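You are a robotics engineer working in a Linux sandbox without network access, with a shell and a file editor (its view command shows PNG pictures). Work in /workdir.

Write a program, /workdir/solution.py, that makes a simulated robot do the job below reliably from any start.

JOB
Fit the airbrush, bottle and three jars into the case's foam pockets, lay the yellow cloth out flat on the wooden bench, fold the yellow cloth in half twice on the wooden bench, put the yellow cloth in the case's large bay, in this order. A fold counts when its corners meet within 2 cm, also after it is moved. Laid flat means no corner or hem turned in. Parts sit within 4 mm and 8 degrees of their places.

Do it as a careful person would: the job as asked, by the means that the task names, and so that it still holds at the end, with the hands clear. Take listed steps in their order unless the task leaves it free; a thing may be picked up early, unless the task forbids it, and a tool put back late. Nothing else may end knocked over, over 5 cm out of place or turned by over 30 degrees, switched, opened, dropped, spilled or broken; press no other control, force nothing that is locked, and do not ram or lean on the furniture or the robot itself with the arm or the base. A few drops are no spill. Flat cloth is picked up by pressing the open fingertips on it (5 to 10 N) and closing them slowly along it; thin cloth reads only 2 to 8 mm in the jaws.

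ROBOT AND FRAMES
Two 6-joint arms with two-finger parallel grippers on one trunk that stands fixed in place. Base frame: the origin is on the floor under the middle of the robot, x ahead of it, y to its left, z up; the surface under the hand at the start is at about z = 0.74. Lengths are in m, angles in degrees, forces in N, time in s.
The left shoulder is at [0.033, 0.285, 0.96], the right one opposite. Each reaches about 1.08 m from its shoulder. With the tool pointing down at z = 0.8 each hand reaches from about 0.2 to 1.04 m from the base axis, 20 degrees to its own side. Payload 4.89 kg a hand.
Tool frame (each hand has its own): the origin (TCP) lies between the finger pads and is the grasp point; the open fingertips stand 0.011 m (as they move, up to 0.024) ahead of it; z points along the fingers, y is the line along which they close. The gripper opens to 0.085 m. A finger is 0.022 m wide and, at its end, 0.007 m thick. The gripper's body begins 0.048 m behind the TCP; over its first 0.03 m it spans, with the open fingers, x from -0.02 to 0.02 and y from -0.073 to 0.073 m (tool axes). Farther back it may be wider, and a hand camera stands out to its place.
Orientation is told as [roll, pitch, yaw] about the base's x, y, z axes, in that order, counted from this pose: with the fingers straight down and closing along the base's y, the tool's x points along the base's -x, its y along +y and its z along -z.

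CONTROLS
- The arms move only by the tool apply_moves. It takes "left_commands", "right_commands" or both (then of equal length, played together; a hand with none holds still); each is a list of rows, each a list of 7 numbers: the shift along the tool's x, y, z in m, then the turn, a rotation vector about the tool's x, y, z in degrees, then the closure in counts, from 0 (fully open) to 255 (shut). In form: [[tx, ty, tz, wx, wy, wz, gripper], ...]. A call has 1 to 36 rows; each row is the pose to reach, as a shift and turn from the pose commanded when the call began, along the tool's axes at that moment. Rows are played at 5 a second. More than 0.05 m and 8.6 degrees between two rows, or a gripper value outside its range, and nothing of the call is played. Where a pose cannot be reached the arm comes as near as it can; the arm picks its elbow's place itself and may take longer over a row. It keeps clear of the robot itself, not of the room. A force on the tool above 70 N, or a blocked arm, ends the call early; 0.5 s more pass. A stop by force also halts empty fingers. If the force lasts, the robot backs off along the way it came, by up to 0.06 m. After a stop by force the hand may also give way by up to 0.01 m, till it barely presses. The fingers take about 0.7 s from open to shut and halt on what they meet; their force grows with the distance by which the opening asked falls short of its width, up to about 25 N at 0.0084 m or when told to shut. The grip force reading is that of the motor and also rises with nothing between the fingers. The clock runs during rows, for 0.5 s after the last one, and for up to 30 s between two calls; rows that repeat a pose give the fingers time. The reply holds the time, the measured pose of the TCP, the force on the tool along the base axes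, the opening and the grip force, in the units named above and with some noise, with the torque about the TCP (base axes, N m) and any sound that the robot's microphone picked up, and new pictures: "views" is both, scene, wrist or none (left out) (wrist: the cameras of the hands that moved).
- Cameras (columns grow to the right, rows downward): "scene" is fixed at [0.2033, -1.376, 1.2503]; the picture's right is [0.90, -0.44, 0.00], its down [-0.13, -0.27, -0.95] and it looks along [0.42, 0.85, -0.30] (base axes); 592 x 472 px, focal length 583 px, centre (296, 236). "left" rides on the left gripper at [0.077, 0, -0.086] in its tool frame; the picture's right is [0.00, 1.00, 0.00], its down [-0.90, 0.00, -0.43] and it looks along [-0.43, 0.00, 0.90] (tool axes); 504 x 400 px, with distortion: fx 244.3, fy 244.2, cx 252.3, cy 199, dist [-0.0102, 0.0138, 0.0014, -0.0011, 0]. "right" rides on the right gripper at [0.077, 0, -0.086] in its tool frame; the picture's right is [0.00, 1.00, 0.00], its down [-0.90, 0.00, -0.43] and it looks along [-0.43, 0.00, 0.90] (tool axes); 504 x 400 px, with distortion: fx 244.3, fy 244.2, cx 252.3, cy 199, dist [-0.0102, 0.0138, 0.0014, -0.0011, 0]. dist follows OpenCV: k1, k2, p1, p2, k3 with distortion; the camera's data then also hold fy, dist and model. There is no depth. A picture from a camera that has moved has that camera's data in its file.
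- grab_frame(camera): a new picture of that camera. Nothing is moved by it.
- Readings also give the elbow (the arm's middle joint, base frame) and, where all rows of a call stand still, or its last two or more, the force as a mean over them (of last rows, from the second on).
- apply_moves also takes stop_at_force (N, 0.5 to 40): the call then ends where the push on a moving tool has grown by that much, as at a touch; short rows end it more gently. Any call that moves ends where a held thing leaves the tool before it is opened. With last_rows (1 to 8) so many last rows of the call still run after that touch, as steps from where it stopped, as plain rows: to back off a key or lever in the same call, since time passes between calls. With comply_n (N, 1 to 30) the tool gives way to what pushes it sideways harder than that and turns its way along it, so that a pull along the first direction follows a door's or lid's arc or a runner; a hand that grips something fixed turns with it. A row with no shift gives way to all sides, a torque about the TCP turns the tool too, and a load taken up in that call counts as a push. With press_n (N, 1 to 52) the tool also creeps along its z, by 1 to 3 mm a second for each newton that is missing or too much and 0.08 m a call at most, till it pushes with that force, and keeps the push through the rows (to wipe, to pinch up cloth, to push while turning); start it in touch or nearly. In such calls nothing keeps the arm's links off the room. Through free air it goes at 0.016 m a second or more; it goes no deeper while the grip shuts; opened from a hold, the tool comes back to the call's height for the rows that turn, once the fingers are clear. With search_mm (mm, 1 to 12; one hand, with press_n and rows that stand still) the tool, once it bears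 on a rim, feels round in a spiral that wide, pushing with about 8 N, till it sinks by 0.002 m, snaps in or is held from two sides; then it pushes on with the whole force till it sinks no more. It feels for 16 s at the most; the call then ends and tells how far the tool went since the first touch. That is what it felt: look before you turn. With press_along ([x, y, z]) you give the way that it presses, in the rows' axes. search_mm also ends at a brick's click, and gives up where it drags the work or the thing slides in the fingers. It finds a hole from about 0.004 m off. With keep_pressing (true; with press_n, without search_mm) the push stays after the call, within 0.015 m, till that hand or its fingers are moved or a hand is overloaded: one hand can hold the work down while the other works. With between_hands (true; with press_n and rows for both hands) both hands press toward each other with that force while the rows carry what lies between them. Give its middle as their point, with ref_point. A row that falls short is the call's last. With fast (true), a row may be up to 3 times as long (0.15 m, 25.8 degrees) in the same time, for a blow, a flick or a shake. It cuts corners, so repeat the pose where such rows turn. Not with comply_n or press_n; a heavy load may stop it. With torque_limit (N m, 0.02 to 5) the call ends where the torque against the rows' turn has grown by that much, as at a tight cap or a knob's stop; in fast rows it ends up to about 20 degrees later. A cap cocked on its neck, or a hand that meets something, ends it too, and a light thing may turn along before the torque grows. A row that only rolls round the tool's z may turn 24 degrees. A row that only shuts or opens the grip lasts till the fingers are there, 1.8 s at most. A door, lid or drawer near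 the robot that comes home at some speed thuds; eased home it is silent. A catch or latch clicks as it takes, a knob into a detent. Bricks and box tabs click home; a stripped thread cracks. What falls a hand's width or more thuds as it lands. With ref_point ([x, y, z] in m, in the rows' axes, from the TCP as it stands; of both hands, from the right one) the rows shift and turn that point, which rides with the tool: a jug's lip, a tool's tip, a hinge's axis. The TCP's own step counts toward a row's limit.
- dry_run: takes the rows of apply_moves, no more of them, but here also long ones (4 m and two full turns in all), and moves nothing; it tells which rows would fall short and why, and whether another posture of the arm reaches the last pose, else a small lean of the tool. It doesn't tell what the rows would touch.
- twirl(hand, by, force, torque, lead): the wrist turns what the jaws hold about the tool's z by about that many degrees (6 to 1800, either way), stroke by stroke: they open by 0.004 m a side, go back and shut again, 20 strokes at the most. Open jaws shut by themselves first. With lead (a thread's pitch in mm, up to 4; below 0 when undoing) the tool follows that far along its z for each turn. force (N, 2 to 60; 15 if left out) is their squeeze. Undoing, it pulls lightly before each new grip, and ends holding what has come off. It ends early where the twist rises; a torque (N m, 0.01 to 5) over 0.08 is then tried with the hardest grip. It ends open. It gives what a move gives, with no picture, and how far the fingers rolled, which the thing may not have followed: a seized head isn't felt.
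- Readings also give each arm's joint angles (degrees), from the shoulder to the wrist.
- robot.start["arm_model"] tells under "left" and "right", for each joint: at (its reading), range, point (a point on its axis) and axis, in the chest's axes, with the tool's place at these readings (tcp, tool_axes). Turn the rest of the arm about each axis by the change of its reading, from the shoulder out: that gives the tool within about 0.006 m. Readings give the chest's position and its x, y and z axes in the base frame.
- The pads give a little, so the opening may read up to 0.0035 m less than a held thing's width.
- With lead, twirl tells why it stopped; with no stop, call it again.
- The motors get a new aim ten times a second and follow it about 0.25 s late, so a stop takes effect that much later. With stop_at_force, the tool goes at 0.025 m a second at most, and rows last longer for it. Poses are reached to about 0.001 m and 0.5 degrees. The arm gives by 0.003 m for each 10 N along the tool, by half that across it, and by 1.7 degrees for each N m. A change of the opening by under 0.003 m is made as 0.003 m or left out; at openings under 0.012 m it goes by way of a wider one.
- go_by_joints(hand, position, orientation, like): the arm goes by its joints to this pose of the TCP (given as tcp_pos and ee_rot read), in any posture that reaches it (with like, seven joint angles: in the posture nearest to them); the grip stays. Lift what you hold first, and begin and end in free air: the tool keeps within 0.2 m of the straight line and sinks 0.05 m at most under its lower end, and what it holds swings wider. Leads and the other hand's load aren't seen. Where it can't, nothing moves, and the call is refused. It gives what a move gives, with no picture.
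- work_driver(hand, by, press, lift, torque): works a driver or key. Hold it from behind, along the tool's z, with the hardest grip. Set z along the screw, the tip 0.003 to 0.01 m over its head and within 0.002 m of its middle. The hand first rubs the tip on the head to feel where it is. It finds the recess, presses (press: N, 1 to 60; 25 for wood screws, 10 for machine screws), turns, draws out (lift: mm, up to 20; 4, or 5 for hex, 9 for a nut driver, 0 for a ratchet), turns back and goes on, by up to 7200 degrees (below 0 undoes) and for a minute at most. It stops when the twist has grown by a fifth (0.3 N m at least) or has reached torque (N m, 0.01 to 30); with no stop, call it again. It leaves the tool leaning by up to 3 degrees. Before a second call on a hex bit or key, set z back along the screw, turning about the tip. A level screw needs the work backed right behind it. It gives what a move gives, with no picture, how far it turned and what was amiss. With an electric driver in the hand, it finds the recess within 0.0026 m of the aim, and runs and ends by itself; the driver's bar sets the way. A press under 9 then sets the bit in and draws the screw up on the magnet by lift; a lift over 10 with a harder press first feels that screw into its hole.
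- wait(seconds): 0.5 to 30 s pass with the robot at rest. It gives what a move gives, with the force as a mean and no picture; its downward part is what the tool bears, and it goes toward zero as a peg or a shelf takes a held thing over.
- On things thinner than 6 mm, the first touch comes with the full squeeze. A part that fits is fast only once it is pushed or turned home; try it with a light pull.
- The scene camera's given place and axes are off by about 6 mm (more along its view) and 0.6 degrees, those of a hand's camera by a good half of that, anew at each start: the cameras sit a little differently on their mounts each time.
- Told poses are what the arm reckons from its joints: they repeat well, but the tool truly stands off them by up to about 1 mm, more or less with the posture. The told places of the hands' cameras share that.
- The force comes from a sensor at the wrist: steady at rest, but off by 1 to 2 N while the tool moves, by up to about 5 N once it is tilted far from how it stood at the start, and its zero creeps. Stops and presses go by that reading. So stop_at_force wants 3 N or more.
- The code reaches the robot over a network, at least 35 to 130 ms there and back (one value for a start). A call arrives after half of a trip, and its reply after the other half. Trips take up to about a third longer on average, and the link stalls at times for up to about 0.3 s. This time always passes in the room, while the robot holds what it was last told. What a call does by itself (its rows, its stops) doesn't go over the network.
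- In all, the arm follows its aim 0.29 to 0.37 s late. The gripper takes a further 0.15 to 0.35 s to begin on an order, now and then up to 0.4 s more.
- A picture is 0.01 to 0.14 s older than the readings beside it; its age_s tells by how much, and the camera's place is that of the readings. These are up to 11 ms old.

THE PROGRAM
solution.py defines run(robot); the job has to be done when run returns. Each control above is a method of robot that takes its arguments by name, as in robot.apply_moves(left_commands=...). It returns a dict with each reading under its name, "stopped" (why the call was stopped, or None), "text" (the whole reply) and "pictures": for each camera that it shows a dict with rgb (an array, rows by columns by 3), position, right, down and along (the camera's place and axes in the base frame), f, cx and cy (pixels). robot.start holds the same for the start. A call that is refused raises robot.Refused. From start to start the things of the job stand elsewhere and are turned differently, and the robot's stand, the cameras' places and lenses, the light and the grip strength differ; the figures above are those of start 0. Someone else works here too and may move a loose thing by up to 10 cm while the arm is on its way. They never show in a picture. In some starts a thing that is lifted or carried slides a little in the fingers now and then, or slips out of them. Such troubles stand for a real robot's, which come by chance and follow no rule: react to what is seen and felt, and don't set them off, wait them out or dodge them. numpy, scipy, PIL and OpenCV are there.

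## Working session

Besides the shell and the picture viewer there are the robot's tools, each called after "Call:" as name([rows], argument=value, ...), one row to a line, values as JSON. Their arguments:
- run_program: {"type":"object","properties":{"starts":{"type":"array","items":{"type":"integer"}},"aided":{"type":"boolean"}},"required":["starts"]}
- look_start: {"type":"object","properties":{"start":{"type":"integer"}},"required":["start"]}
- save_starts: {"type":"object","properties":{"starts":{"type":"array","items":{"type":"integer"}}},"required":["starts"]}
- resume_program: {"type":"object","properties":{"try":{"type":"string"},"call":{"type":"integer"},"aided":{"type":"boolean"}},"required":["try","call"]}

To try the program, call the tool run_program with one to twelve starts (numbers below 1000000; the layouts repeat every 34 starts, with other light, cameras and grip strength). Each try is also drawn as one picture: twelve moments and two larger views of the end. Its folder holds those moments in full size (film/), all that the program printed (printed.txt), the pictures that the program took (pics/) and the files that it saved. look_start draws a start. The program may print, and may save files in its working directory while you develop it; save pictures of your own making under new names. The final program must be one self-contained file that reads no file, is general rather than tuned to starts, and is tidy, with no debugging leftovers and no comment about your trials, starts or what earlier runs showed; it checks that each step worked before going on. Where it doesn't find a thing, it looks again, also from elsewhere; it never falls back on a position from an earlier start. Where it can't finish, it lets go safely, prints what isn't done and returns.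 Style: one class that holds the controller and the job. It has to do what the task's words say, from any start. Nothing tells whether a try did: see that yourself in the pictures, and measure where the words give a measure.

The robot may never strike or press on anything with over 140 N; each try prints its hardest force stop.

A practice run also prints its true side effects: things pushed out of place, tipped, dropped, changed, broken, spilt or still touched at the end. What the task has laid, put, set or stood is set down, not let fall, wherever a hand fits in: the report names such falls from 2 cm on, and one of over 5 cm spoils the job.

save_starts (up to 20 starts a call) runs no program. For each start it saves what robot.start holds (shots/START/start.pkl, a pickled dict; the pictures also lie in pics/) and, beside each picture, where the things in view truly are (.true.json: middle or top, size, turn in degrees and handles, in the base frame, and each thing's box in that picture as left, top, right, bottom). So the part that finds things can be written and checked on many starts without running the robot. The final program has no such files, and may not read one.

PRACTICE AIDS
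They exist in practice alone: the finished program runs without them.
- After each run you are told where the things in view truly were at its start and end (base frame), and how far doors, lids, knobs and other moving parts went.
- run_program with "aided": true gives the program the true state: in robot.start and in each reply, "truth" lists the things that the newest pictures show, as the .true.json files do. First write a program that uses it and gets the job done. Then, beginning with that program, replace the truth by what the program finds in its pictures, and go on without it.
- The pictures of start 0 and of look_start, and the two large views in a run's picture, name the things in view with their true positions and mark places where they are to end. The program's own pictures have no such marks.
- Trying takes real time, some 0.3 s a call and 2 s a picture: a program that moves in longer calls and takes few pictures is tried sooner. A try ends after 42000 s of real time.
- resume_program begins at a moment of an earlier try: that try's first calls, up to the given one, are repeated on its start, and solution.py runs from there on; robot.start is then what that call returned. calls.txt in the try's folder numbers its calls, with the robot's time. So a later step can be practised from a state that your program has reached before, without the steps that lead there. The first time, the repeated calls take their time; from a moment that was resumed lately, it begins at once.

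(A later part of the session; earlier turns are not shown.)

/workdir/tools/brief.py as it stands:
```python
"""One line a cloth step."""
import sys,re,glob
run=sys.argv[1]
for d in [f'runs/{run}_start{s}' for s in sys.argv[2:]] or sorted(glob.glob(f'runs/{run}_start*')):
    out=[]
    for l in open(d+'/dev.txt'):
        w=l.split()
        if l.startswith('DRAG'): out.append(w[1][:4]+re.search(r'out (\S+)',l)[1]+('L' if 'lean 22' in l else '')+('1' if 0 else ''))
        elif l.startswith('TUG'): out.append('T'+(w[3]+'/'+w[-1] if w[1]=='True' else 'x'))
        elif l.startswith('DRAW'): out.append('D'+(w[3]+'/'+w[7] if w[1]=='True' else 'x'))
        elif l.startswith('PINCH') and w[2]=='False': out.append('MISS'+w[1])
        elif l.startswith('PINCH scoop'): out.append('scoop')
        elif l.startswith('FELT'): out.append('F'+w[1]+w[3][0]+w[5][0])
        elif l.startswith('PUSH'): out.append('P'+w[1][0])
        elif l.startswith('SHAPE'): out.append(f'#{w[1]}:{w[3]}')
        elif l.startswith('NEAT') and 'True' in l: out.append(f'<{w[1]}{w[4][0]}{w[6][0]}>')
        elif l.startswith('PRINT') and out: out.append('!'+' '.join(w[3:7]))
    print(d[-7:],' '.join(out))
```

```bash
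cd /workdir; timeout 120 python3 tools/brief.py 056
```

```text
tart102 Pb #57:0.19 open['left', #67:0.42 spre-180L #71:0.90 D95/-133.0 #72:0.93 D1/0.0 #73:0.96 D91/0.0 #74:0.98 D-0/-133.0 #75:1.01 D1/133.0 #76:1.00 <0TF> F0TF #77:1.00 fold-90 #81:0.51 <1TF> F1FF #82:0.52 F1FF #83:0.52 !the cloth's corners weren't #113:0.16 !the cloth has slipped #119:0.23 !the cloth's corners weren't #149:0.16 !time is up')
tart104 #80:0.19 open['left', #90:0.50 spre-180 #94:0.88 D95/-133.0 #95:0.88 D6/0.0 #96:0.89 T9/85 #97:0.94 D9/133.0 #98:0.92 Tx spre-20 #102:0.90 D161/133.0 #103:0.91 D73/0.0 #104:0.92 T164/76 #105:0.96 D162/0.0 #106:0.95 T-17/55 #107:0.97 Dx spre-180 #111:0.91 D93/133.0 #112:0.93 D7/-133.0 #113:1.00 D9/0.0 #114:0.98 T11/100 #115:0.99 T8/101 #116:1.01 <0TF> F0TF #117:1.01 fold-90 #121:0.54 <1TF> F1TF #122:0.55 scoop #125:0.28 !the cloth's corners weren't #155:0.17 open['left', #165:0.44 spre-180 #169:0.86 D91/-133.0 #170:0.86 D177/0.0 #171:0.85 !time is up')
tart106 #174:0.19 open['left', #188:0.50 spre-180L #192:0.71 spre-180L #196:0.94 D1/0.0 #197:1.00 <0TT> F0FT #198:1.01 F0TT #199:1.01 fold-90 #203:0.52 <1TT> F1TF #204:0.53 scoop #207:0.26 <2TT> F2TF #208:0.26 scoop #212:0.23 #213:0.23 <2TT> F2TF #214:0.23 !3636 17.7 !every part is in
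tart107 Pb Pc #67:0.20 open['left', #85:0.51 spre-10 #89:0.86 spre170L #93:0.93 D88/133.0 #94:0.98 <0FT> <0FT> D-1/0.0 #95:0.96 T1/52 #96:1.01 <0TT> F0TT #97:1.02 fold-90 #101:0.52 <1TT> F1TT #102:0.52 scoop #105:0.27 <2TT> F2TT #106:0.27 scoop #110:0.23 #111:0.25 <2TT> F2FT #112:0.26 F2TT #113:0.26 !3853 13.9 Pc
tart109 Pb Pc #85:0.18 open['left', #95:0.50 spre0 #99:0.88 D93/133.0 #100:0.90 D4/0.0 #101:0.98 D94/0.0 #102:0.98 <0FT> <0FT> Tx Tx spre-180L #106:0.86 D7/133.0 #107:0.89 D93/-133.0 #108:0.89 Tx spre-180L #112:0.85 D178/0.0 #113:0.91 Dx Tx Tx spre-180L #117:0.93 D173/-133.0 #118:0.94 D84/133.0 #119:0.97 D171/0.0 #120:0.97 Tx Tx spre-180L #124:0.95 D4/0.0 #125:0.96 D5/-133.0 #126:0.97 T4/94 #127:1.01 <0TT> F0TT #129:1.01 fold-90 #133:0.52 <1TT> F1TT #134:0.52 scoop #137:0.27 <2TT> F2FT #138:0.27 F2TF #139:0.28 !the case isn't where #148:0.28 !the cloth has slipped #150:0.20 open['left', #169:0.46 spre0 #173:0.46 open['left', #187:0.45 !time is up')
tart110 Pb Pc #71:0.16 open['left', #89:0.53 spre-180 #93:0.63 spre-20 #97:0.93 D161/133.0 #98:0.99 <0TF> F0FF #99:0.99 F0TF #100:1.01 fold-90 #104:0.51 <1TT> F1TF #105:0.52 scoop #108:0.26 <2TT> F2FF #109:0.27 F2FF #110:0.27 open['left', #121:0.41 spre-180 #125:0.81 spre-20 #129:0.99 D159/133.0 #130:1.01 Dx T158/101 #131:1.02 Dx T-20/80 #132:1.02 Dx spre-20 #136:1.00 D161/133.0 #137:1.02 Dx T162/96 #138:1.03 Dx Tx spre-180 #142:0.92 D90/133.0 #143:0.94 D5/-133.0 #144:1.01 D6/133.0 #145:0.99 <0TF> F0FF #146:1.00 F0TF #147:1.00 fold-90 #151:0.52 <1TT> F1TF #152:0.52 scoop #155:0.26 <2TT> F2TT #156:0.27 scoop #160:0.24 #161:0.25 <2TT> F2FT #162:0.27 F2TF #163:0.27 !7752 23.0 !time is up')
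tart113 Pb Pc #59:0.20 open['left', #69:0.54 spre-180L #73:0.68 spre-10 #77:0.85 T-166/29 #79:0.88 spre-180L #83:0.92 D6/0.0 #84:0.92 D95/133.0 #85:0.94 T-1/93 #86:0.97 D178/133.0 #87:0.96 Tx spre-180L #91:0.94 D3/0.0 #92:0.99 D93/0.0 #93:1.00 T6/94 #94:1.01 D179/133.0 #95:1.01 T-179/98 #96:1.02 spre-180L #100:0.94 D179/0.0 #101:1.00 <0TF> F0TF #102:1.02 fold-90 #106:0.53 <1TF> F1FF #107:0.53 F1TF #108:0.53 MISSscoop #110:0.51 <1TF> F1FF #111:0.52 F1FF #112:0.52 !the cloth's corners weren't #142:0.17 open['left', #152:0.41 !no free corner of #154:0.44 !time is up')
tart115 #67:0.20 open['left', #77:0.48 spre-180L #81:0.73 spre170L #86:0.96 D164/0.0 #87:1.00 D74/0.0 #88:1.00 <0TF> F0TF #89:1.00 fold-90 #93:0.51 <1TT> F1TT #94:0.51 scoop #97:0.26 <2TT> F2TT #98:0.26 scoop #102:0.24 #103:0.26 <2TT> F2TT #104:0.25 !2950 15.8
tart117 #67:0.18 open['left', #81:0.45 spre-180L #85:0.83 D2/0.0 #86:0.89 D1/-133.0 #87:0.89 T4/80 #88:0.95 D4/133.0 #89:0.95 Tx spre0 #93:0.92 D6/0.0 #94:0.94 D6/-133.0 #95:0.93 T-173/86 #96:0.96 D8/133.0 #97:0.95 Tx spre-180L #101:0.95 D171/0.0 #102:0.98 D81/133.0 #103:0.99 T-7/101 #104:1.00 T-6/61 #105:0.99 spre-180L #109:0.91 D2/0.0 #110:0.90 D2/-133.0 #111:0.92 D4/133.0 #112:0.93 T4/86 #113:0.95 D95/0.0 #114:0.94 Tx spre0 #118:0.94 D88/0.0 #119:0.94 D177/0.0 #120:0.94 T178/101 #121:0.96 D88/133.0 #122:0.96 Tx open['left', #132:0.51 spre-180L #136:0.85 D177/133.0 #137:0.87 D91/0.0 #138:0.89 D90/-133.0 #139:0.90 spre-180L #143:0.94 D179/0.0 #144:1.01 <0TT> F0TT #146:1.02 fold-90 #150:0.53 <1TF> F1FF #151:0.54 F1FF #152:0.53 open['left', #166:0.53 spre-180L #170:0.91 T171/90 #171:0.96 D179/133.0 #172:0.97 D103/0.0 #173:0.99 D15/0.0 #174:0.99 T14/98 #175:1.00 <0TF> !time is up')
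tart119 Pb #83:0.17 open['left', #99:0.47 spre-180L #103:0.91 D90/-133.0 #104:0.92 D-180/133.0 #105:0.95 D3/0.0 #106:0.98 D93/0.0 #107:0.99 T-178/77 #108:1.00 Tx spre-180L #112:0.93 D1/133.0 #113:0.97 D91/-133.0 #114:0.97 T-10/71 #115:0.99 D178/133.0 #116:0.99 T-180/99 #117:1.00 spre-180L #121:0.91 D3/0.0 #122:0.98 D93/-133.0 #123:0.98 T13/80 #124:1.00 T-178/95 #125:1.00 spre0 #129:0.96 D176/0.0 #130:0.98 D87/133.0 #131:0.98 T169/74 #132:0.99 D4/133.0 #133:0.99 T-84/61 #134:1.00 spre0 #138:0.94 D3/-133.0 #139:0.99 D92/133.0 #140:0.99 T6/76 #141:1.00 Tx open['left', #151:0.40 spre-180L #155:0.71 spre-180L #159:0.88 D175/-133.0 #160:0.90 D89/-133.0 #161:0.92 D2/0.0 #162:0.94 D91/133.0 #163:0.97 D93/0.0 #164:0.96 T-87/61 #165:0.97 Tx spre0 #169:0.99 D85/133.0 #170:0.99 D173/-133.0 #171:1.00 T-6/99 #172:1.00 Tx spre-180L #176:0.99 D90/-133.0 #177:0.99 D2/133.0 #178:0.99 T179/96 #179:1.00 Tx spre-180L !time is up')
tart122 Pb Pc #71:0.19 open['left', #81:0.46 spre0 #85:0.43 open['left', #95:0.52 !no free corner of #97:0.53 open['left', #107:0.51 !no free corner of #109:0.52 open['left', #119:0.49 spre0 #123:0.74 T-179/55 #124:0.93 D1/133.0 #125:0.93 D91/0.0 #126:0.93 T-89/57 #127:0.94 spre0 #131:1.01 <0TT> F0TT #132:1.02 fold-90 #136:0.52 <1TT> F1TT #137:0.53 scoop #140:0.26 <2TT> F2TT #141:0.26 scoop #145:0.23 #146:0.24 <2FT> !time is up')
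tart123 Pb Pc #63:0.22 open['left', #81:0.51 spre170L #85:0.78 Tx spre-10 #89:0.89 D82/133.0 #90:0.92 D78/-133.0 #91:0.94 D173/-133.0 #92:0.99 <0FT> <0FT> D174/0.0 #93:0.99 T174/99 #94:1.01 <0FT> <0FT> Tx spre170L #98:0.96 D173/0.0 #99:1.00 <0TT> F0TT #100:1.01 fold-90 #104:0.54 <1TF> F1FF #105:0.53 F1FF #106:0.54 !the cloth's corners weren't #141:0.16 !time is up')
```

```bash
cd /workdir; wc -l src/*.py; cat exp/c8.py
```

```text
   158 src/00_head.py
    41 src/05_camera.py
   105 src/06_colour.py
    81 src/07_edges.py
   109 src/08_things.py
   227 src/09_parts.py
   159 src/09_shape.py
    32 src/10_class.py
    98 src/20_arm.py
   162 src/30_motion.py
   109 src/40_look.py
   327 src/50_pack.py
    72 src/60_space.py
   134 src/70_air.py
   216 src/75_lay.py
   394 src/80_cloth.py
   166 src/dev.py
  2590 total
import traceback
_neat = neat
def neat(shape, folds, slack):
    seen, t = _neat(shape, folds, slack), JOB.state()
    good = bool(t) and [np.abs(t.sides - .33).max() < .009 and np.abs(t.diag - .4667).max() < .016, t.pairs.max() < .02, t.spread < .025][folds]
    say('NEAT', folds, round(slack, 2), 'seen', seen, 'true', good)
    return seen
_cat = Dev.corners_are_true
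def corners_are_true(s, shape, spines):
    ok = _cat(s, shape, spines); second = getattr(s, 'failed', False); s.failed = not ok and not second; t = s.state()
    good = bool(t) and [np.abs(t.sides - .33).max() < .009, t.pairs.max() < .013, t.spread < .017][len(spines)]
    say('FELT', len(spines), 'second' if second else 'first', ok, 'good', good)
    return ok or (second and good)
Dev.corners_are_true = corners_are_true
def experiment(j):
    global JOB; JOB = j; j.limit = 7800
    j.calibrate()
    try: j.pack()
    except Trouble as t:
        print('pack failed', t); j.put_down()
        for k, part in enumerate(j.parts): j.boxes[f'part{k}'] = part_box(part)
    print('packed', round(j.reading['clock']), round(time.time() - j.t0))
    for k in range(3):
        try:
            if k == 0: j.make_room()
            j.put_cloth_away(); break
        except (SystemError, Trouble): raise
        except Exception: say(traceback.format_exc()); print('bug'); j.put_down()
    t = j.state(); print('stowed', round(j.reading['clock']), round(time.time() - j.t0), t and mm(t.spread))
    try: j.put_case_back(); j.check_all()
    except Trouble as t: print('check', t)
    j.put_down(); j.travel(j.others_parked({}), brisk=True)
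```

```bash
cd /workdir; cat src/00_head.py src/80_cloth.py
```

```text
"""Packs an airbrush kit into its case, then spreads, folds and stows the yellow cloth."""
import functools
import itertools
from types import SimpleNamespace as Record

import cv2
import numpy as np
from scipy import ndimage, optimize
from scipy.spatial.transform import Rotation

HANDS = ("left", "right")
OTHER = {"left": "right", "right": "left"}
UP = np.array([0.0, 0.0, 1.0])
TOOL_DOWN = np.diag([-1.0, 1.0, -1.0])
FULL_OPENING = 0.0853
CAMERA_PLACE = np.array([0.077, 0.0, -0.086])
HAND_BALLS = np.array([[0.08, 0, -0.095, 0.032], [0.05, 0, -0.125, 0.03], [0, 0.045, -0.06, 0.028],
                       [0, -0.045, -0.06, 0.028], [0, 0.035, -0.01, 0.022], [0, -0.035, -0.01, 0.022],
                       [0, 0, 0.005, 0.02]])
FINGER_REACH = 0.0238
CLEAR_HEIGHT = 0.15
# Straight pieces of the open gripper's outline as its own camera sees it: one half, tool axes, mm.
GRIPPER_EDGES = np.array([[9.1, -43.1, 9.0, 9.2, -47.8, 9.1], [-10.9, -42.4, -25.7, -10.9, -42.5, 8.4],
                          [-9.1, -42.9, 11.0, 5.4, -42.8, 11.0], [-11.0, -45.4, -27.0, -11.0, -42.3, -27.0],
                          [17.2, -21.7, -58.7, 17.1, -29.1, -50.1], [11.0, -7.2, -49.7, 10.9, -13.6, -49.6],
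                          [10.9, -0.6, -51.6, 10.6, -6.0, -50.0], [7.7, -55.1, -9.7, 7.7, -55.1, -24.6],
                          [8.4, -58.4, -32.6, 7.9, -65.3, -34.6]]).reshape(-1, 2, 3) / 1000

BENCH_SIZE = (0.79, 1.19)
BOARD_SIZE = (0.2, 0.24, 0.008)
MAP_STEP, SHAPE_STEP = 0.004, 0.0015
SURVEY_STOPS, SURVEY_HEIGHT = [(0.4, 0.36, -0.16), (0.56, 0.3, -0.24), (0.72, 0.36, -0.16)], 0.33

# The case in its own axes: the origin under its middle, the large bay toward +y.
CASE_SIZE = (0.2386, 0.3426, 0.0315)
BAY_MIDDLE, BAY_SIZE = np.array([0.0, 0.066, 0.004]), (0.232, 0.204)
FOAM_TOP, POCKET_FLOOR = 0.0245, 0.0135
ROUND_POCKETS = [(0.0838, -0.0677, 0.0199), (0.0239, -0.0657, 0.0164), (-0.0319, -0.0657, 0.0164), (-0.0877, -0.0657, 0.0164)]
AIRBRUSH_POCKET = np.array([
    (-81.7, -138), (-81.7, -121.2), (-52.7, -121.2), (-52.7, -95.8), (-33.1, -95.8), (-33.1, -121.2), (-18.6, -121.2),
    (-18.6, -111.4), (-7, -111.4), (-7, -121.2), (3.1, -121.2), (3.1, -103.7), (30.8, -103.7), (30.8, -121.2),
    (71.8, -121.2), (71.8, -138), (30.8, -138), (30.8, -155.5), (3.1, -155.5), (3.1, -138), (-3, -138), (-3, -163.5),
    (-22.9, -163.5), (-22.9, -138)]) / 1000

CASE_SHARE = 0.32
PACK_STEPS = 26

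CLOTH_SIDE = 0.33
HANG_HEIGHT = 0.52
HOLDS_CLOTH = 0.0007
LAYER = 0.00108
CLOTH_STEPS, STRICT_STEPS = 56, 44
PINCH = 0.05
HEM_IN, SIDE_IN, FOLD_IN = 0.014, 0.016, 0.022
# Scooping up the edge of folded cloth: how far in the inner finger pins it, the jaws' opening, how high that finger stands
# over the outer one, the greatest lean, the push, and the least opening at which the jaws hold all layers.
TWO_LAYERS = Record(inset=0.041, opening=0.049, thick=0.002, lean=8, force=10, held=0.0039)
FOUR_LAYERS = Record(inset=0.064, opening=0.074, thick=0.0033, lean=7, force=11, held=0.0057)
TURNING_LEAN, PAT_OPENING, STOW_OPENING = 40, 0.066, 0.058
# How far a fingertip reaches over a corner, from its two sides, in feeling for the layers there.
WHOLE_CORNER, CORNER_TIPS = (0.024, 0.024), [(0.015, 0.015), (0.02, 0.01), (0.01, 0.02)]
MOST_SHIFT, ROOM_WANTED = 0.038, 0.035


class Trouble(Exception):
    """A step that can't be done."""


def unit(v):
    v = np.asarray(v, float)
    return v / max(np.linalg.norm(v), 1e-12)


def norm(v):
    return float(np.linalg.norm(v))


def wrap(degrees):
    return (degrees + 180.0) % 360.0 - 180.0


def turn(axis, degrees):
    return Rotation.from_rotvec(unit(axis) * degrees, degrees=True).as_matrix()


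def tool(roll=0.0, pitch=0.0, yaw=0.0):
    """Tool axes (as columns) for an orientation as the robot tells it."""
    return Rotation.from_euler("xyz", [roll, pitch, yaw], degrees=True).as_matrix() @ TOOL_DOWN


def heading(v):
    return float(np.degrees(np.arctan2(v[1], v[0])))


def upright(R):
    return tool(yaw=heading(-R[:, 0]))


def toward(degrees):
    return np.array([np.cos(np.radians(degrees)), np.sin(np.radians(degrees)), 0.0])


def at_height(p, z):
    return np.array([p[0], p[1], z], float)


def finger_reach(opening):
    """How far the fingertips stand ahead of the TCP."""
    return float(np.interp(opening, [0, 0.02, 0.04, 0.055, 0.07, FULL_OPENING], [FINGER_REACH, 0.0237, 0.0225, 0.0202, 0.0165, 0.011]))


def angle_about(axis, a, b):
    """Angle from a to b round the axis."""
    a, b = a - axis * (a @ axis), b - axis * (b @ axis)
    return float(np.degrees(np.arctan2(axis @ np.cross(a, b), a @ b)))


def gap_between(balls, others):
    return float(np.min(np.linalg.norm(balls[:, None, :3] - others[None, :, :3], axis=2) - balls[:, 3:] - others[:, 3]))


def box_at(middle, yaw, size, top, rounding=0.0):
    return Record(middle=at_height(middle, 0), yaw=yaw, half=np.array(size[:2]) / 2 - rounding, top=top, rounding=rounding)


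def outside(box, points):
    """Level distance of points from an upright box, below zero inside it."""
    local = np.abs((np.asarray(points)[..., :2] - box.middle[:2]) @ turn(UP, box.yaw)[:2, :2]) - box.half
    return np.linalg.norm(np.maximum(local, 0), axis=-1) + np.minimum(local.max(axis=-1), 0) - box.rounding


def placed(frame, pose):
    """A pose that is given in a frame's axes, in the axes that the frame is given in."""
    return frame[0] + frame[1] @ pose[0], frame[1] @ pose[1]


def relative(frame, pose):
    return frame[1].T @ (pose[0] - frame[0]), frame[1].T @ pose[1]


def backed(pose, distance):
    """A tool pose, drawn back along the fingers."""
    return pose[0] - distance * pose[1][:, 2], pose[1]


def lifted(pose, height):
    return pose[0] + height * UP, pose[1]


def per_hand(steps):
    """Each hand's list of poses, from steps that have a pose for every hand."""
    return {hand: [step[hand] for step in steps] for hand in steps[0]}


def degrees_between(a, b):
    return float(np.degrees(np.arccos(np.clip(unit(a) @ unit(b), -1, 1))))


    # ------------------------------------------------------------------ laying the cloth out flat

    def bite(self, shape):
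        """Takes the cloth by a lobe of it and lifts it; gives the hand."""
        inner = shape.inner[::37]
        depth = np.linalg.norm(inner[:, None] - shape.rim[::5], axis=2).min(axis=1)
        merit = np.linalg.norm(inner - shape.middle, axis=1) - 3 * np.maximum(0.028 - depth, 0) + np.minimum(self.free(inner, 0.02), 0.06)
        for point in self.bitten[-3:] + [tip.p for tip in tips(shape) if roughness(tip) < 0.012]:
            merit -= 0.08 * (np.linalg.norm(inner - point, axis=1) < 0.05)
        order = np.argsort(-merit)
        for uneven, p in [*itertools.product((0.001, 0.009), inner[order[:40:2]]), *itertools.product((0.009,), inner[order[40::2]])]:
            for hand in sorted(HANDS, key=lambda hand: abs(norm(p - self.arms[hand].base) - 0.6)):
                for grips in self.grip_choices({hand: (p, np.cross(UP, unit(p - shape.middle)))}, 0.06, uneven):
                    self.bitten.append(p)
                    if not self.pinch(grips, 0.06, 7):
                        raise Trouble("the jaws missed the cloth")
                    self.move({hand: [self.within_arms({hand: lifted(grips[hand], 0.26)})[hand]]})
                    return hand
        raise Trouble("the cloth is out of reach")

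    def open_out(self, shape):
        """Lays the crumpled cloth down as a triangle, keeps one end in hand, and spreads it by that end and a free corner."""
        self.find_diagonal(self.bite(shape))
        grips = {hand: self.pose(hand) for hand in HANDS}
        outline = rim_of([(0.02, 0.235), (0.02, -0.235), (-0.25, -0.05), (-0.25, 0.05)])
        lay = next(filter(self.can_lay, self.lays([(grips, 0), (grips, 180)], outline, 0.22, final=False)), None)
        if lay is None:
            raise Trouble("there is no room to lay the cloth down")
        self.drag(lay)
        apex = lay.end - 0.22 * toward(lay.out)
        hand = min(HANDS, key=lambda hand: abs(norm((apex - self.arms[hand].base)[:2]) - 0.6))
        self.holding = OTHER[hand]
        self.release([hand], toward(lay.out))
        held = Record(p=at_height(self.pose(self.holding)[0], 0))
        crease = unit(at_height(lay.end, 0) - held.p)
        for _ in range(3):
            self.cloth_at = (2 * apex + self.pose(hand)[0]) / 3
            shape = self.see_cloth(0.33, looks=1)
            corners = [tip for tip in tips(shape) if 0.21 < norm(tip.p - held.p) < 0.355 and tip.angle > 55]
            twins = len(corners) > 1 and np.ptp([(tip.p - held.p) @ crease for tip in corners]) > 0.045
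            corners.sort(key=(lambda tip: (tip.p - held.p) @ crease) if twins else roughness)
            if not any(self.spread({hand: tip, self.holding: held}, shape, 0.29, twins and tip is corners[0]) for tip in corners):
                break
            if not self.holding:
                return
        raise Trouble("no free corner of the cloth was to be had")

    def best_sides(self, shape, crosswise=False):
        """The sides by which to take the nearly open cloth, the best first: whole hems across from what is amiss."""
        found = sides(shape)
        amiss = lambda side: min([0.06] + [other.fault for other in found if other.inward @ side.inward < -0.7])
        rank = lambda side: side.fault - 0.15 * amiss(side) - 0.002 * side.inward @ self.led + 0.02 * crosswise * abs(side.inward @ self.led)
        return sorted(found, key=rank)

    @staticmethod
    def shared_out(ends):
        """The ways to share two places out between the hands."""
        return [dict(zip(HANDS, pair)) for pair in sorted((ends, ends[::-1]), key=lambda pair: pair[1].p[1] - pair[0].p[1])
                if unit(pair[0].p - pair[1].p)[1] > -0.3]

    def lay_again(self, shape, fault, crosswise):
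        """Spreads the nearly open cloth anew, by a side with no more than some fault; False where none is fit for that."""
        return any(self.spread(corners, shape, 0.27) for side in self.best_sides(shape, crosswise) if side.fault < fault
                   for corners in self.shared_out(side.ends))

    def tug(self, side, pulls=(0.1, 0.08, 0.06), least_gap=-0.02):
        """Slides the cloth along by one hem, so that pleats and what is tucked under roll out; False where there is no room."""
        line, hem = np.cross(UP, side.inward), (side.middle, turn(UP, heading(-side.inward)))
        on_hem = lambda tip: tip.p + 0.007 * side.inward + 0.036 * line * np.sign(line @ (side.middle - tip.p))
        square, goals = oblong(CLOTH_SIDE, CLOTH_SIDE, CLOTH_SIDE), []
        for pull, drift, swing in itertools.product(pulls, (0, 0.012, -0.012, 0.024, -0.024), (0, 4, -4, 8, -8)):
            p, R = placed(hem, (np.array([pull, drift, 0]), turn(UP, swing)))
            gap = self.free(p + square @ R.T).min()
            if gap > least_gap:
                goals.append((min(gap, 0.012) + 0.2 * pull - 0.1 * abs(drift) - 4e-4 * abs(swing), p, R))
        choices = [grips for corners in self.shared_out(side.ends)
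                   for grips in self.grip_choices({hand: (on_hem(tip), line) for hand, tip in corners.items()}, 0.04)]
        for (_, *goal), grips in itertools.product(sorted(goals, key=lambda entry: -entry[0]), choices[:2]):
            shifts = {hand: placed(goal, relative(hem, grip))[0] - grip[0] for hand, grip in grips.items()}
            ends = {hand: (p + shifts[hand], R) for hand, (p, R) in grips.items()}
            tracks = np.linspace([p for p, _ in grips.values()], [p for p, _ in ends.values()], 8)
            if self.free(tracks).min() > 0.014 and self.leeway_through([ends]) > 0.004:
                self.touch_down(grips, 0.04, 5)
                self.rub(shifts, (0.04, 0.04), 5, 8)
                self.cloth_at = at_height(placed(goal, ([-CLOTH_SIDE / 2, 0, 0], np.eye(3)))[0], self.top)
                return True
        return False

    def draw_flat(self, shape):
        """Sets a fingertip on each of two facing hems, where the cloth is shortest, and draws them apart; False where that is of no use."""
        box, found = bounds(shape), []
        for way, offset, share in itertools.product(box.axes.T[:2], (0, 0.133, -0.133), np.linspace(0, 1, 5)):
            line = Record(way=way, aside=offset * np.cross(UP, way))
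            ends = crossings(shape, box.middle + line.aside, way)
            lack = CLOTH_SIDE + 0.004 - norm(ends[0] - ends[1])
            use = lack - 0.03 * sum(abs(other.way @ way) > 0.7 and norm(other.aside - line.aside) < 0.07 for other in self.drawn)
            places, shifts = ends + np.outer([-0.006, 0.006], way), np.outer([share, share - 1], way) * (lack + 0.022)
            line.ends, line.middle = [Record(p=p, shift=shift) for p, shift in zip(places, shifts)], box.middle + shifts.mean(axis=0)
            gap = self.free(line.middle + oblong(CLOTH_SIDE / 2 + 0.01, CLOTH_SIDE + 0.02, CLOTH_SIDE) @ turn(UP, heading(way)).T).min()
            if use > 0.005 and lack < 0.1 and self.free(np.linspace(places, places + shifts, 10)).min() > 0.014:
                found.append((use - 0.08 * abs(offset) + 0.5 * min(gap, 0.01) - 0.004 * abs(share - 0.5), line))
        for _, line in sorted(found, key=lambda entry: -entry[0]):
            for pair in self.shared_out(line.ends):
                for grips in self.grip_choices({hand: (end.p, line.way) for hand, end in pair.items()}, 0.0):
                    if self.leeway_through([{hand: (p + pair[hand].shift, R) for hand, (p, R) in grips.items()}]) > 0.004:
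                        self.touch_down(grips, 0.0, 6)
                        self.rub({hand: end.shift for hand, end in pair.items()}, (0.0, 0.0), 6, 9)
                        self.cloth_at = at_height(line.middle, self.top)
                        self.drawn.append(line)
                        return True
        return False

    def spread(self, corners, shape, depth, lengthwise=False):
        """Lifts the cloth by two neighbouring corners and lays it out trailing; False where the hands have no room for that.

        A corner that shows only a strip beside another layer is pinched lengthwise: with the jaws closing along the hem."""
        line = unit(corners["left"].p - corners["right"].p)
        inward = np.cross(UP, line) * np.sign(np.cross(UP, line) @ (shape.middle - corners["left"].p))
        places = {}
        for hand in self.idle():
            along, across = sorted((turn(UP, way) @ -corners[hand].out for way in (45, -45)), key=lambda side: side @ inward, reverse=bool(lengthwise))
            places[hand] = corners[hand].p + SIDE_IN * along + (HEM_IN + PINCH / 2) * across, across
        choices = [{**{hand: self.pose(hand) for hand in HANDS}, **grips} for grips in self.grip_choices(places, PINCH)[:2]]
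        holds = [({hand: squared(pose, inward if lengthwise and hand in places else line) for hand, pose in grips.items()}, heading(-inward))
                 for grips in choices]
        lay = self.plan_spread(holds, depth)
< truncated lines 285-312 >
...e:
            return True
        glide = 0.003 + layers * LAYER
        self.come({plan.hand: (plan.whole[0] - 0.04 * (a + b) + 0.02 * UP, plan.whole[1])}, 0.0)
        whole = self.feel(plan.hand, plan.whole, 0.04 * (a + b), glide)
        ground = self.feel(plan.hand, plan.bare)
        tips = ((self.feel(plan.hand, tip, 0.006 * (a + b), glide) - ground) / LAYER for tip in plan.tips[:layers - 1])
        return (whole - ground) / LAYER < layers + 0.75 and (layers == 1 or any(tip > layers - 0.55 for tip in tips))

    def corners_are_true(self, shape, spines):
        """Feels those corners of the outline where the cloth's own corners are to lie."""
        box = bounds(shape)
        ways = [(a * box.axes[:, 0], b * box.axes[:, 1]) for a, b in ((1, 1), (1, -1), (-1, -1), (-1, 1))]
        return all(self.corner_is_true(corner_of(shape, a, b), a, b, 2 ** len(spines))
                   for a, b in ways if all((a + b) @ spine < 0 for spine in spines))

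    def fold_holds(self, shape):
        """Ways to pinch the flat cloth at both ends of a middle line, each with the heading in which to lay it then.

        The half that comes to lie on top creeps forward in laying, so the line is set back by a little."""
        box, holds = bounds(shape), []
        for across in (*box.axes.T[:2], *-box.axes.T[:2]):
            line, half = nearest_side(box, np.cross(UP, across))
            ends = [Record(p=crossings(shape, box.middle + way * (half - FOLD_IN) * line, across).mean(axis=0) - 0.0046 * across) for way in (1, -1)]
            for pair in self.shared_out(ends):
                choices = self.grip_choices({hand: (end.p, across) for hand, end in pair.items()}, PINCH)
                holds += [(grips, heading(across)) for grips in choices[:1]]
        return holds

    def fold_once(self, shape, spines):
        """Lifts the flat cloth by its middle line and lays it down doubled.

        Like the next two steps, it gives the sides on which the cloth's folds then lie, or None where there is no room."""
        depth = (CLOTH_SIDE - PINCH) / 2
        can_turn = functools.cache(lambda finish, out, *end: self.plan_turn(
            Record(middle=end + (CLOTH_SIDE / 4 - depth) * toward(out), axes=turn(UP, out), size=CLOTH_SIDE * np.array([0.5, 1.04])), toward(out), finish))
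        outline = oblong(depth + 0.025, depth + 0.077, CLOTH_SIDE + 0.04)
        lays = self.lays(self.fold_holds(shape), outline, depth, slide=0.06, sag=0.0, height=0.031, course=90, enough=0.005)
        lay = next((lay for finish, some in ((True, lays[:60]), (False, lays)) for lay in some
                    if lay.gap > 0 and can_turn(finish, lay.out, *lay.end) and self.can_lay(lay)), None)
        if lay is None:
            return None
        if not self.pinch(lay.grips, PINCH):
            self.unpinch(HANDS)
            return spines
        self.through([moved(lay.grips, 0.12 * UP), self.within_arms(moved(lay.grips, (depth + 0.03) * UP))], speed=0.12)
        self.drag(lay)
        self.release(HANDS, toward(lay.out))
        self.missed = []
        return [toward(lay.out)]

    def can_scoop(self, edge, out):
        """Whether there is bare bench for a finger outside an edge."""
        return self.free(edge + 0.016 * out + np.outer([0.011, -0.011], np.cross(UP, out))).min() > 0.002

    def plan_turn(self, box, spine, finish):
        """The roomiest way to turn one end of the doubled cloth over onto the other, such that it can be stowed then; or None.

        The jaws open while they still lean, and draw out level over the far end, so that they don't drag the cloth along."""
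        (spine, half_width), found = nearest_side(box, spine), []
        widths = [0.008, 0.016] + [0.024] * 11
        for side, hand in itertools.product((1, -1), HANDS):
            way, half = nearest_side(box, side * np.cross(UP, spine))
            radius = half - TWO_LAYERS.inset - 0.004
            for stands in self.stands({hand: box.middle + (TWO_LAYERS.inset - half) * way}, -way, TWO_LAYERS.opening):
                arc = [self.edge_poses(moved(stands, radius * (1 - np.cos(t)) * way), way, 0.011 + 0.6 * radius * np.sin(t),
                                       np.interp(t, [0, np.pi], [-TWO_LAYERS.lean, TURNING_LEAN])) for t in np.linspace(0, np.pi, 7)]
                off = [self.edge_poses(moved(stands, (2 * radius + 0.075 * t) * way), -way, 0.011, np.interp(t, [0, 0.8], [-TURNING_LEAN, 0]), width)
                       for t, width in zip(np.clip(np.arange(-4, 9) / 8, 0, 1), widths)]
                tall = [thing for thing in self.boxes.values() if thing.top > self.top + 0.01]
                room = min(self.leeway_through(arc + off[4::4]), *(self.hand_room(hand, step[hand], widths[-1], tall) for step in off[4::2]))
                if room > 0.003 and self.can_scoop(box.middle - half * way, -way):
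                    folded = Record(middle=box.middle + half / 2 * way, axes=turn(UP, heading(way)), size=np.array([half, 2 * half_width]))
                    merit = min(room, 0.02) - 0.03 * sum(way @ other > 0.7 for other in self.missed)
                    found.append((merit, Record(stands=stands, way=way, arc=arc[1:], off=off, widths=widths, folded=folded,
                                                curl=box.middle + (half - 0.008) * way + (0.047 - half_width) * spine)))
        return next((plan for _, plan in sorted(found, key=lambda entry: -entry[0]) if self.plan_stow(plan.folded, [spine, -plan.way], finish)), None)

    def fold_again(self, shape, spines):
        """Scoops up one end of the doubled cloth, turns it over onto the other, and pats it flat."""
        plan = self.plan_turn(bounds(shape), spines[0], True) or self.plan_turn(bounds(shape), spines[0], False)
        if plan is None or len(self.missed) > 1:
            return None
        if not self.scoop(plan.stands, -plan.way, TWO_LAYERS):
            self.unscoop(plan.stands, -plan.way, TWO_LAYERS.opening - 0.004)
            self.missed.append(plan.way)
            return spines
        self.through(plan.arc, speed=0.13)
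        self.play(per_hand(plan.off), {hand: [self.counts(width) for width in plan.widths] for hand in plan.stands})
        self.pat(plan.curl, plan.way, 0.025)
        self.cloth_at = at_height(plan.folded.middle, self.top)
        return spines + [-plan.way]

    def plan_draw(self, apex, out, aside, pulls):
        """Grips on the stowed cloth's doubly folded corner, and the longest shift by which they can draw it back; or None."""
        for pull, share, hand, closing in itertools.product(pulls, (0.3, 0.1), HANDS[::-1], (out, aside)):
            shift = -pull * (out + share * aside)
            for ends in self.grip_choices({hand: (apex + 0.008 * (out + aside) + shift, closing)}, 0.0):
                if self.leeway_through([ends, moved(ends, -shift)]) > 0.003:
                    return moved(ends, -shift), shift
        return None

    def plan_stow(self, box, spines, finish):
        """The way to take the folded cloth by its hems and lay it trailing into the bay that turns it least; or None.

        With finish, there has to be room to draw it flat there and to feel its corners."""
        (way, half), (aside, half_width) = (nearest_side(box, -spine) for spine in spines)
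        across, depth = (half_width - 0.047) * aside, 2 * half - FOUR_LAYERS.inset
        bay = self.case[0] + self.case[1] @ BAY_MIDDLE
        line = np.linspace(box.middle, bay, 20)
        high = max(thing.top for thing in self.boxes.values() if outside(thing, line).min() < 0.14) - self.top + depth + 0.04
        up = [(-0.3 * depth, 0.7 * depth), (-0.7 * depth, depth), (-0.7 * depth, high)]
        down = [(-depth - 0.085, high), (-depth - 0.085, depth + 0.035), (-depth - 0.05, depth + 0.005), (-depth, depth - 0.012), (0.006, 0.034)]
        found = []
        for half_turn in (0, 180):
            swing = wrap(heading(self.case[1][:, 0]) + half_turn - heading(way))
            frame = turn(UP, swing)
            end, out, side = bay + frame @ ((BAY_SIZE[0] / 2 - STOW_OPENING - 0.018) * way + across + 0.003 * aside), frame @ way, frame @ aside
            if finish and not (self.plan_draw(end - depth * out - (2 * half_width - 0.047) * side, out, side, [0.035])
                               and self.plan_feel(end + 0.025 * out + 0.038 * side, out, side)):
                continue
            for hand in HANDS:
                for stands in self.stands({hand: box.middle + (half - FOUR_LAYERS.inset) * way + across}, way, FOUR_LAYERS.opening):
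                    ends = {hand: (end, frame @ stands[hand][1])}
                    peel = [self.edge_poses(moved(stands, x * way), way, z, 0) for x, z in up]
                    lay = [{hand: on_edge(end + x * out + z * UP, ends[hand][1], out, 0)} for x, z in down]
                    room = self.leeway_through(peel + lay + [self.edge_poses(ends, out, 0.004, 0, STOW_OPENING)])
                    if room > 0.003 and self.can_scoop(box.middle + half * way + across, way):
                        found.append((abs(swing) - 2000 * min(room, 0.012), Record(stands=stands, way=way, peel=peel, lay=lay, ends=ends, out=out, side=side)))
        return min(found, key=lambda entry: entry[0], default=(0, None))[1]

    def stow(self, shape, spines):
        """Scoops the folded cloth up, lays it into the bay, and draws it back there, so that the hems that were held lie flat."""
        if not self.check_case(self.close_up(self.case[0], self.top + 0.2)):
            self.cloth_at = None
            raise Trouble("the case isn't where it was")
        plan = self.plan_stow(bounds(shape), spines, True) or self.plan_stow(bounds(shape), spines, False)
        if plan is None or len(self.missed) > 2:
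            return None
        if not self.scoop(plan.stands, plan.way, FOUR_LAYERS):
            self.unscoop(plan.stands, plan.way, STOW_OPENING)
            self.missed.append(plan.way)
            return spines
        self.through(plan.peel, speed=0.12)
        self.keep_hold(plan.stands)
        self.through(plan.lay[:2], speed=0.13, turn_speed=30)
        self.cloth_at = self.case[0] + self.case[1] @ BAY_MIDDLE
        self.through(plan.lay[2:], speed=0.1)
        self.unscoop(plan.ends, plan.out, STOW_OPENING)
        apex = corner_of(self.see_cloth(0.3), -plan.out, -plan.side)
        draw = self.plan_draw(apex, plan.out, plan.side, (0.045, 0.04, 0.035, 0.03, 0.022))
        if draw:
            self.touch_down(draw[0], 0.0, 5)
            self.rub(dict.fromkeys(draw[0], draw[1]), (0.0, 0.0), 5, 8)
        return [-plan.out, -plan.side]

    def in_bay(self, shape):
        return bool(np.all(np.abs(((shape.rim - self.case[0]) @ self.case[1] - BAY_MIDDLE)[:, :2]) < np.array(BAY_SIZE) / 2 + 0.008))

    def flatten(self, shape, vain):
        """One step toward the cloth lying flat: draws while they help, then two tugs, else another lay; a new start after many in vain."""
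        share, box = shape.area / CLOTH_SIDE ** 2, bounds(shape)
        gained, self.share = share > self.share + 0.015, share
        if not neat(shape, 0, 1) and share > 0.8 and max(box.excess, box.lack) < 0.035 and (gained or len(self.drawn) < 2) and self.draw_flat(shape):
            return
        self.tugs += 1
        hems = [side for side in self.best_sides(shape) if side.fault < 0.04]
        trailing = [side for side in hems if side.inward @ self.led > 0.8]
        if trailing and self.tugs == 1 and share > 0.7 and self.tug(trailing[0]):
            return
        if hems and self.tugs <= 2 and share > 0.9 and self.tug(hems[0]):
            return
        self.lays_made += 1
        if share < 0.58 or self.lays_made > 4 or not self.lay_again(shape, 0.1 if share > 0.66 else 0.03, crosswise=vain > 8):
            self.lays_made = 0
            self.open_out(shape)

    def slide_clear(self, shape):
        """Slides the flat cloth off the bench's edge or a thing that it lies on; False where it lies clear, or can't be slid."""
        gap = self.free(shape.rim).min()
        if gap > -0.005 or self.tugs > 3:
            return False
        self.tugs += 1
        return any(self.tug(side, (0.025, 0.04, 0.06), least) for least in (0.0, gap + 0.007) for side in self.best_sides(shape))

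    def put_cloth_away(self):
        """Takes the cloth on, step by step, from whatever state it is seen in; the longer that takes, the more is let pass."""
        spines, vain = [], 0
        for step in range(CLOTH_STEPS):
            try:
                if self.cloth_at is None:
                    self.survey()
                    self.note_packed()
                    if self.cloth_at is None:
                        break
                see = functools.partial(self.see_cloth, 0.3 if len(spines) == 2 else 0.41)
                shape, after = see(), None
                slack = 1 + 0.04 * max(vain - 8, 0) + 0.15 * max(step - STRICT_STEPS, 0)
                if neat(shape, len(spines), slack):
                    if not spines and self.slide_clear(shape):
                        continue
                    if spines or self.free(shape.rim).min() > -0.014 * slack ** 2:
                        true = self.corners_are_true(shape, spines) or self.corners_are_true(see(), spines)
                        shape = see()
                        if len(spines) == 2 and self.in_bay(shape) and (true or step > STRICT_STEPS):
                            return
                        if true or step > STRICT_STEPS:
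                            after = (self.fold_once, self.fold_again, self.stow)[len(spines)](shape, spines)
                spines, vain = after or [], 0 if after else vain + 1
                if after is None:
                    self.flatten(shape, vain)
            except Trouble as trouble:
                print("trying again:", trouble)
                self.put_down()
        raise Trouble("the cloth isn't folded in the bay")

    def do_cloth(self):
        self.make_room()
        try:
            self.put_cloth_away()
        finally:
            self.put_case_back()

    def check_all(self):
        """Looks whether the parts are still in their pockets, and fits in again what isn't."""
        self.boxes = {name: box for name, box in self.boxes.items() if name not in self.packed}
        if not self.check_pockets(range(len(PLACES))):
            self.pack()

    def run(self):
        steps = [("finding the way round", self.calibrate), ("fitting the parts into their pockets", self.pack),
                 ("laying out, folding and stowing the cloth", self.do_cloth), ("the last check of the pockets", self.check_all)]
        try:
            while steps:
                steps[0][1]()
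                steps.pop(0)
        except (Trouble, self.robot.Refused) as trouble:
            print(f"stopped, since {trouble}; not done:", ", ".join(name for name, _ in steps))
        self.put_down()
        self.travel(self.others_parked({}), brisk=True)
```

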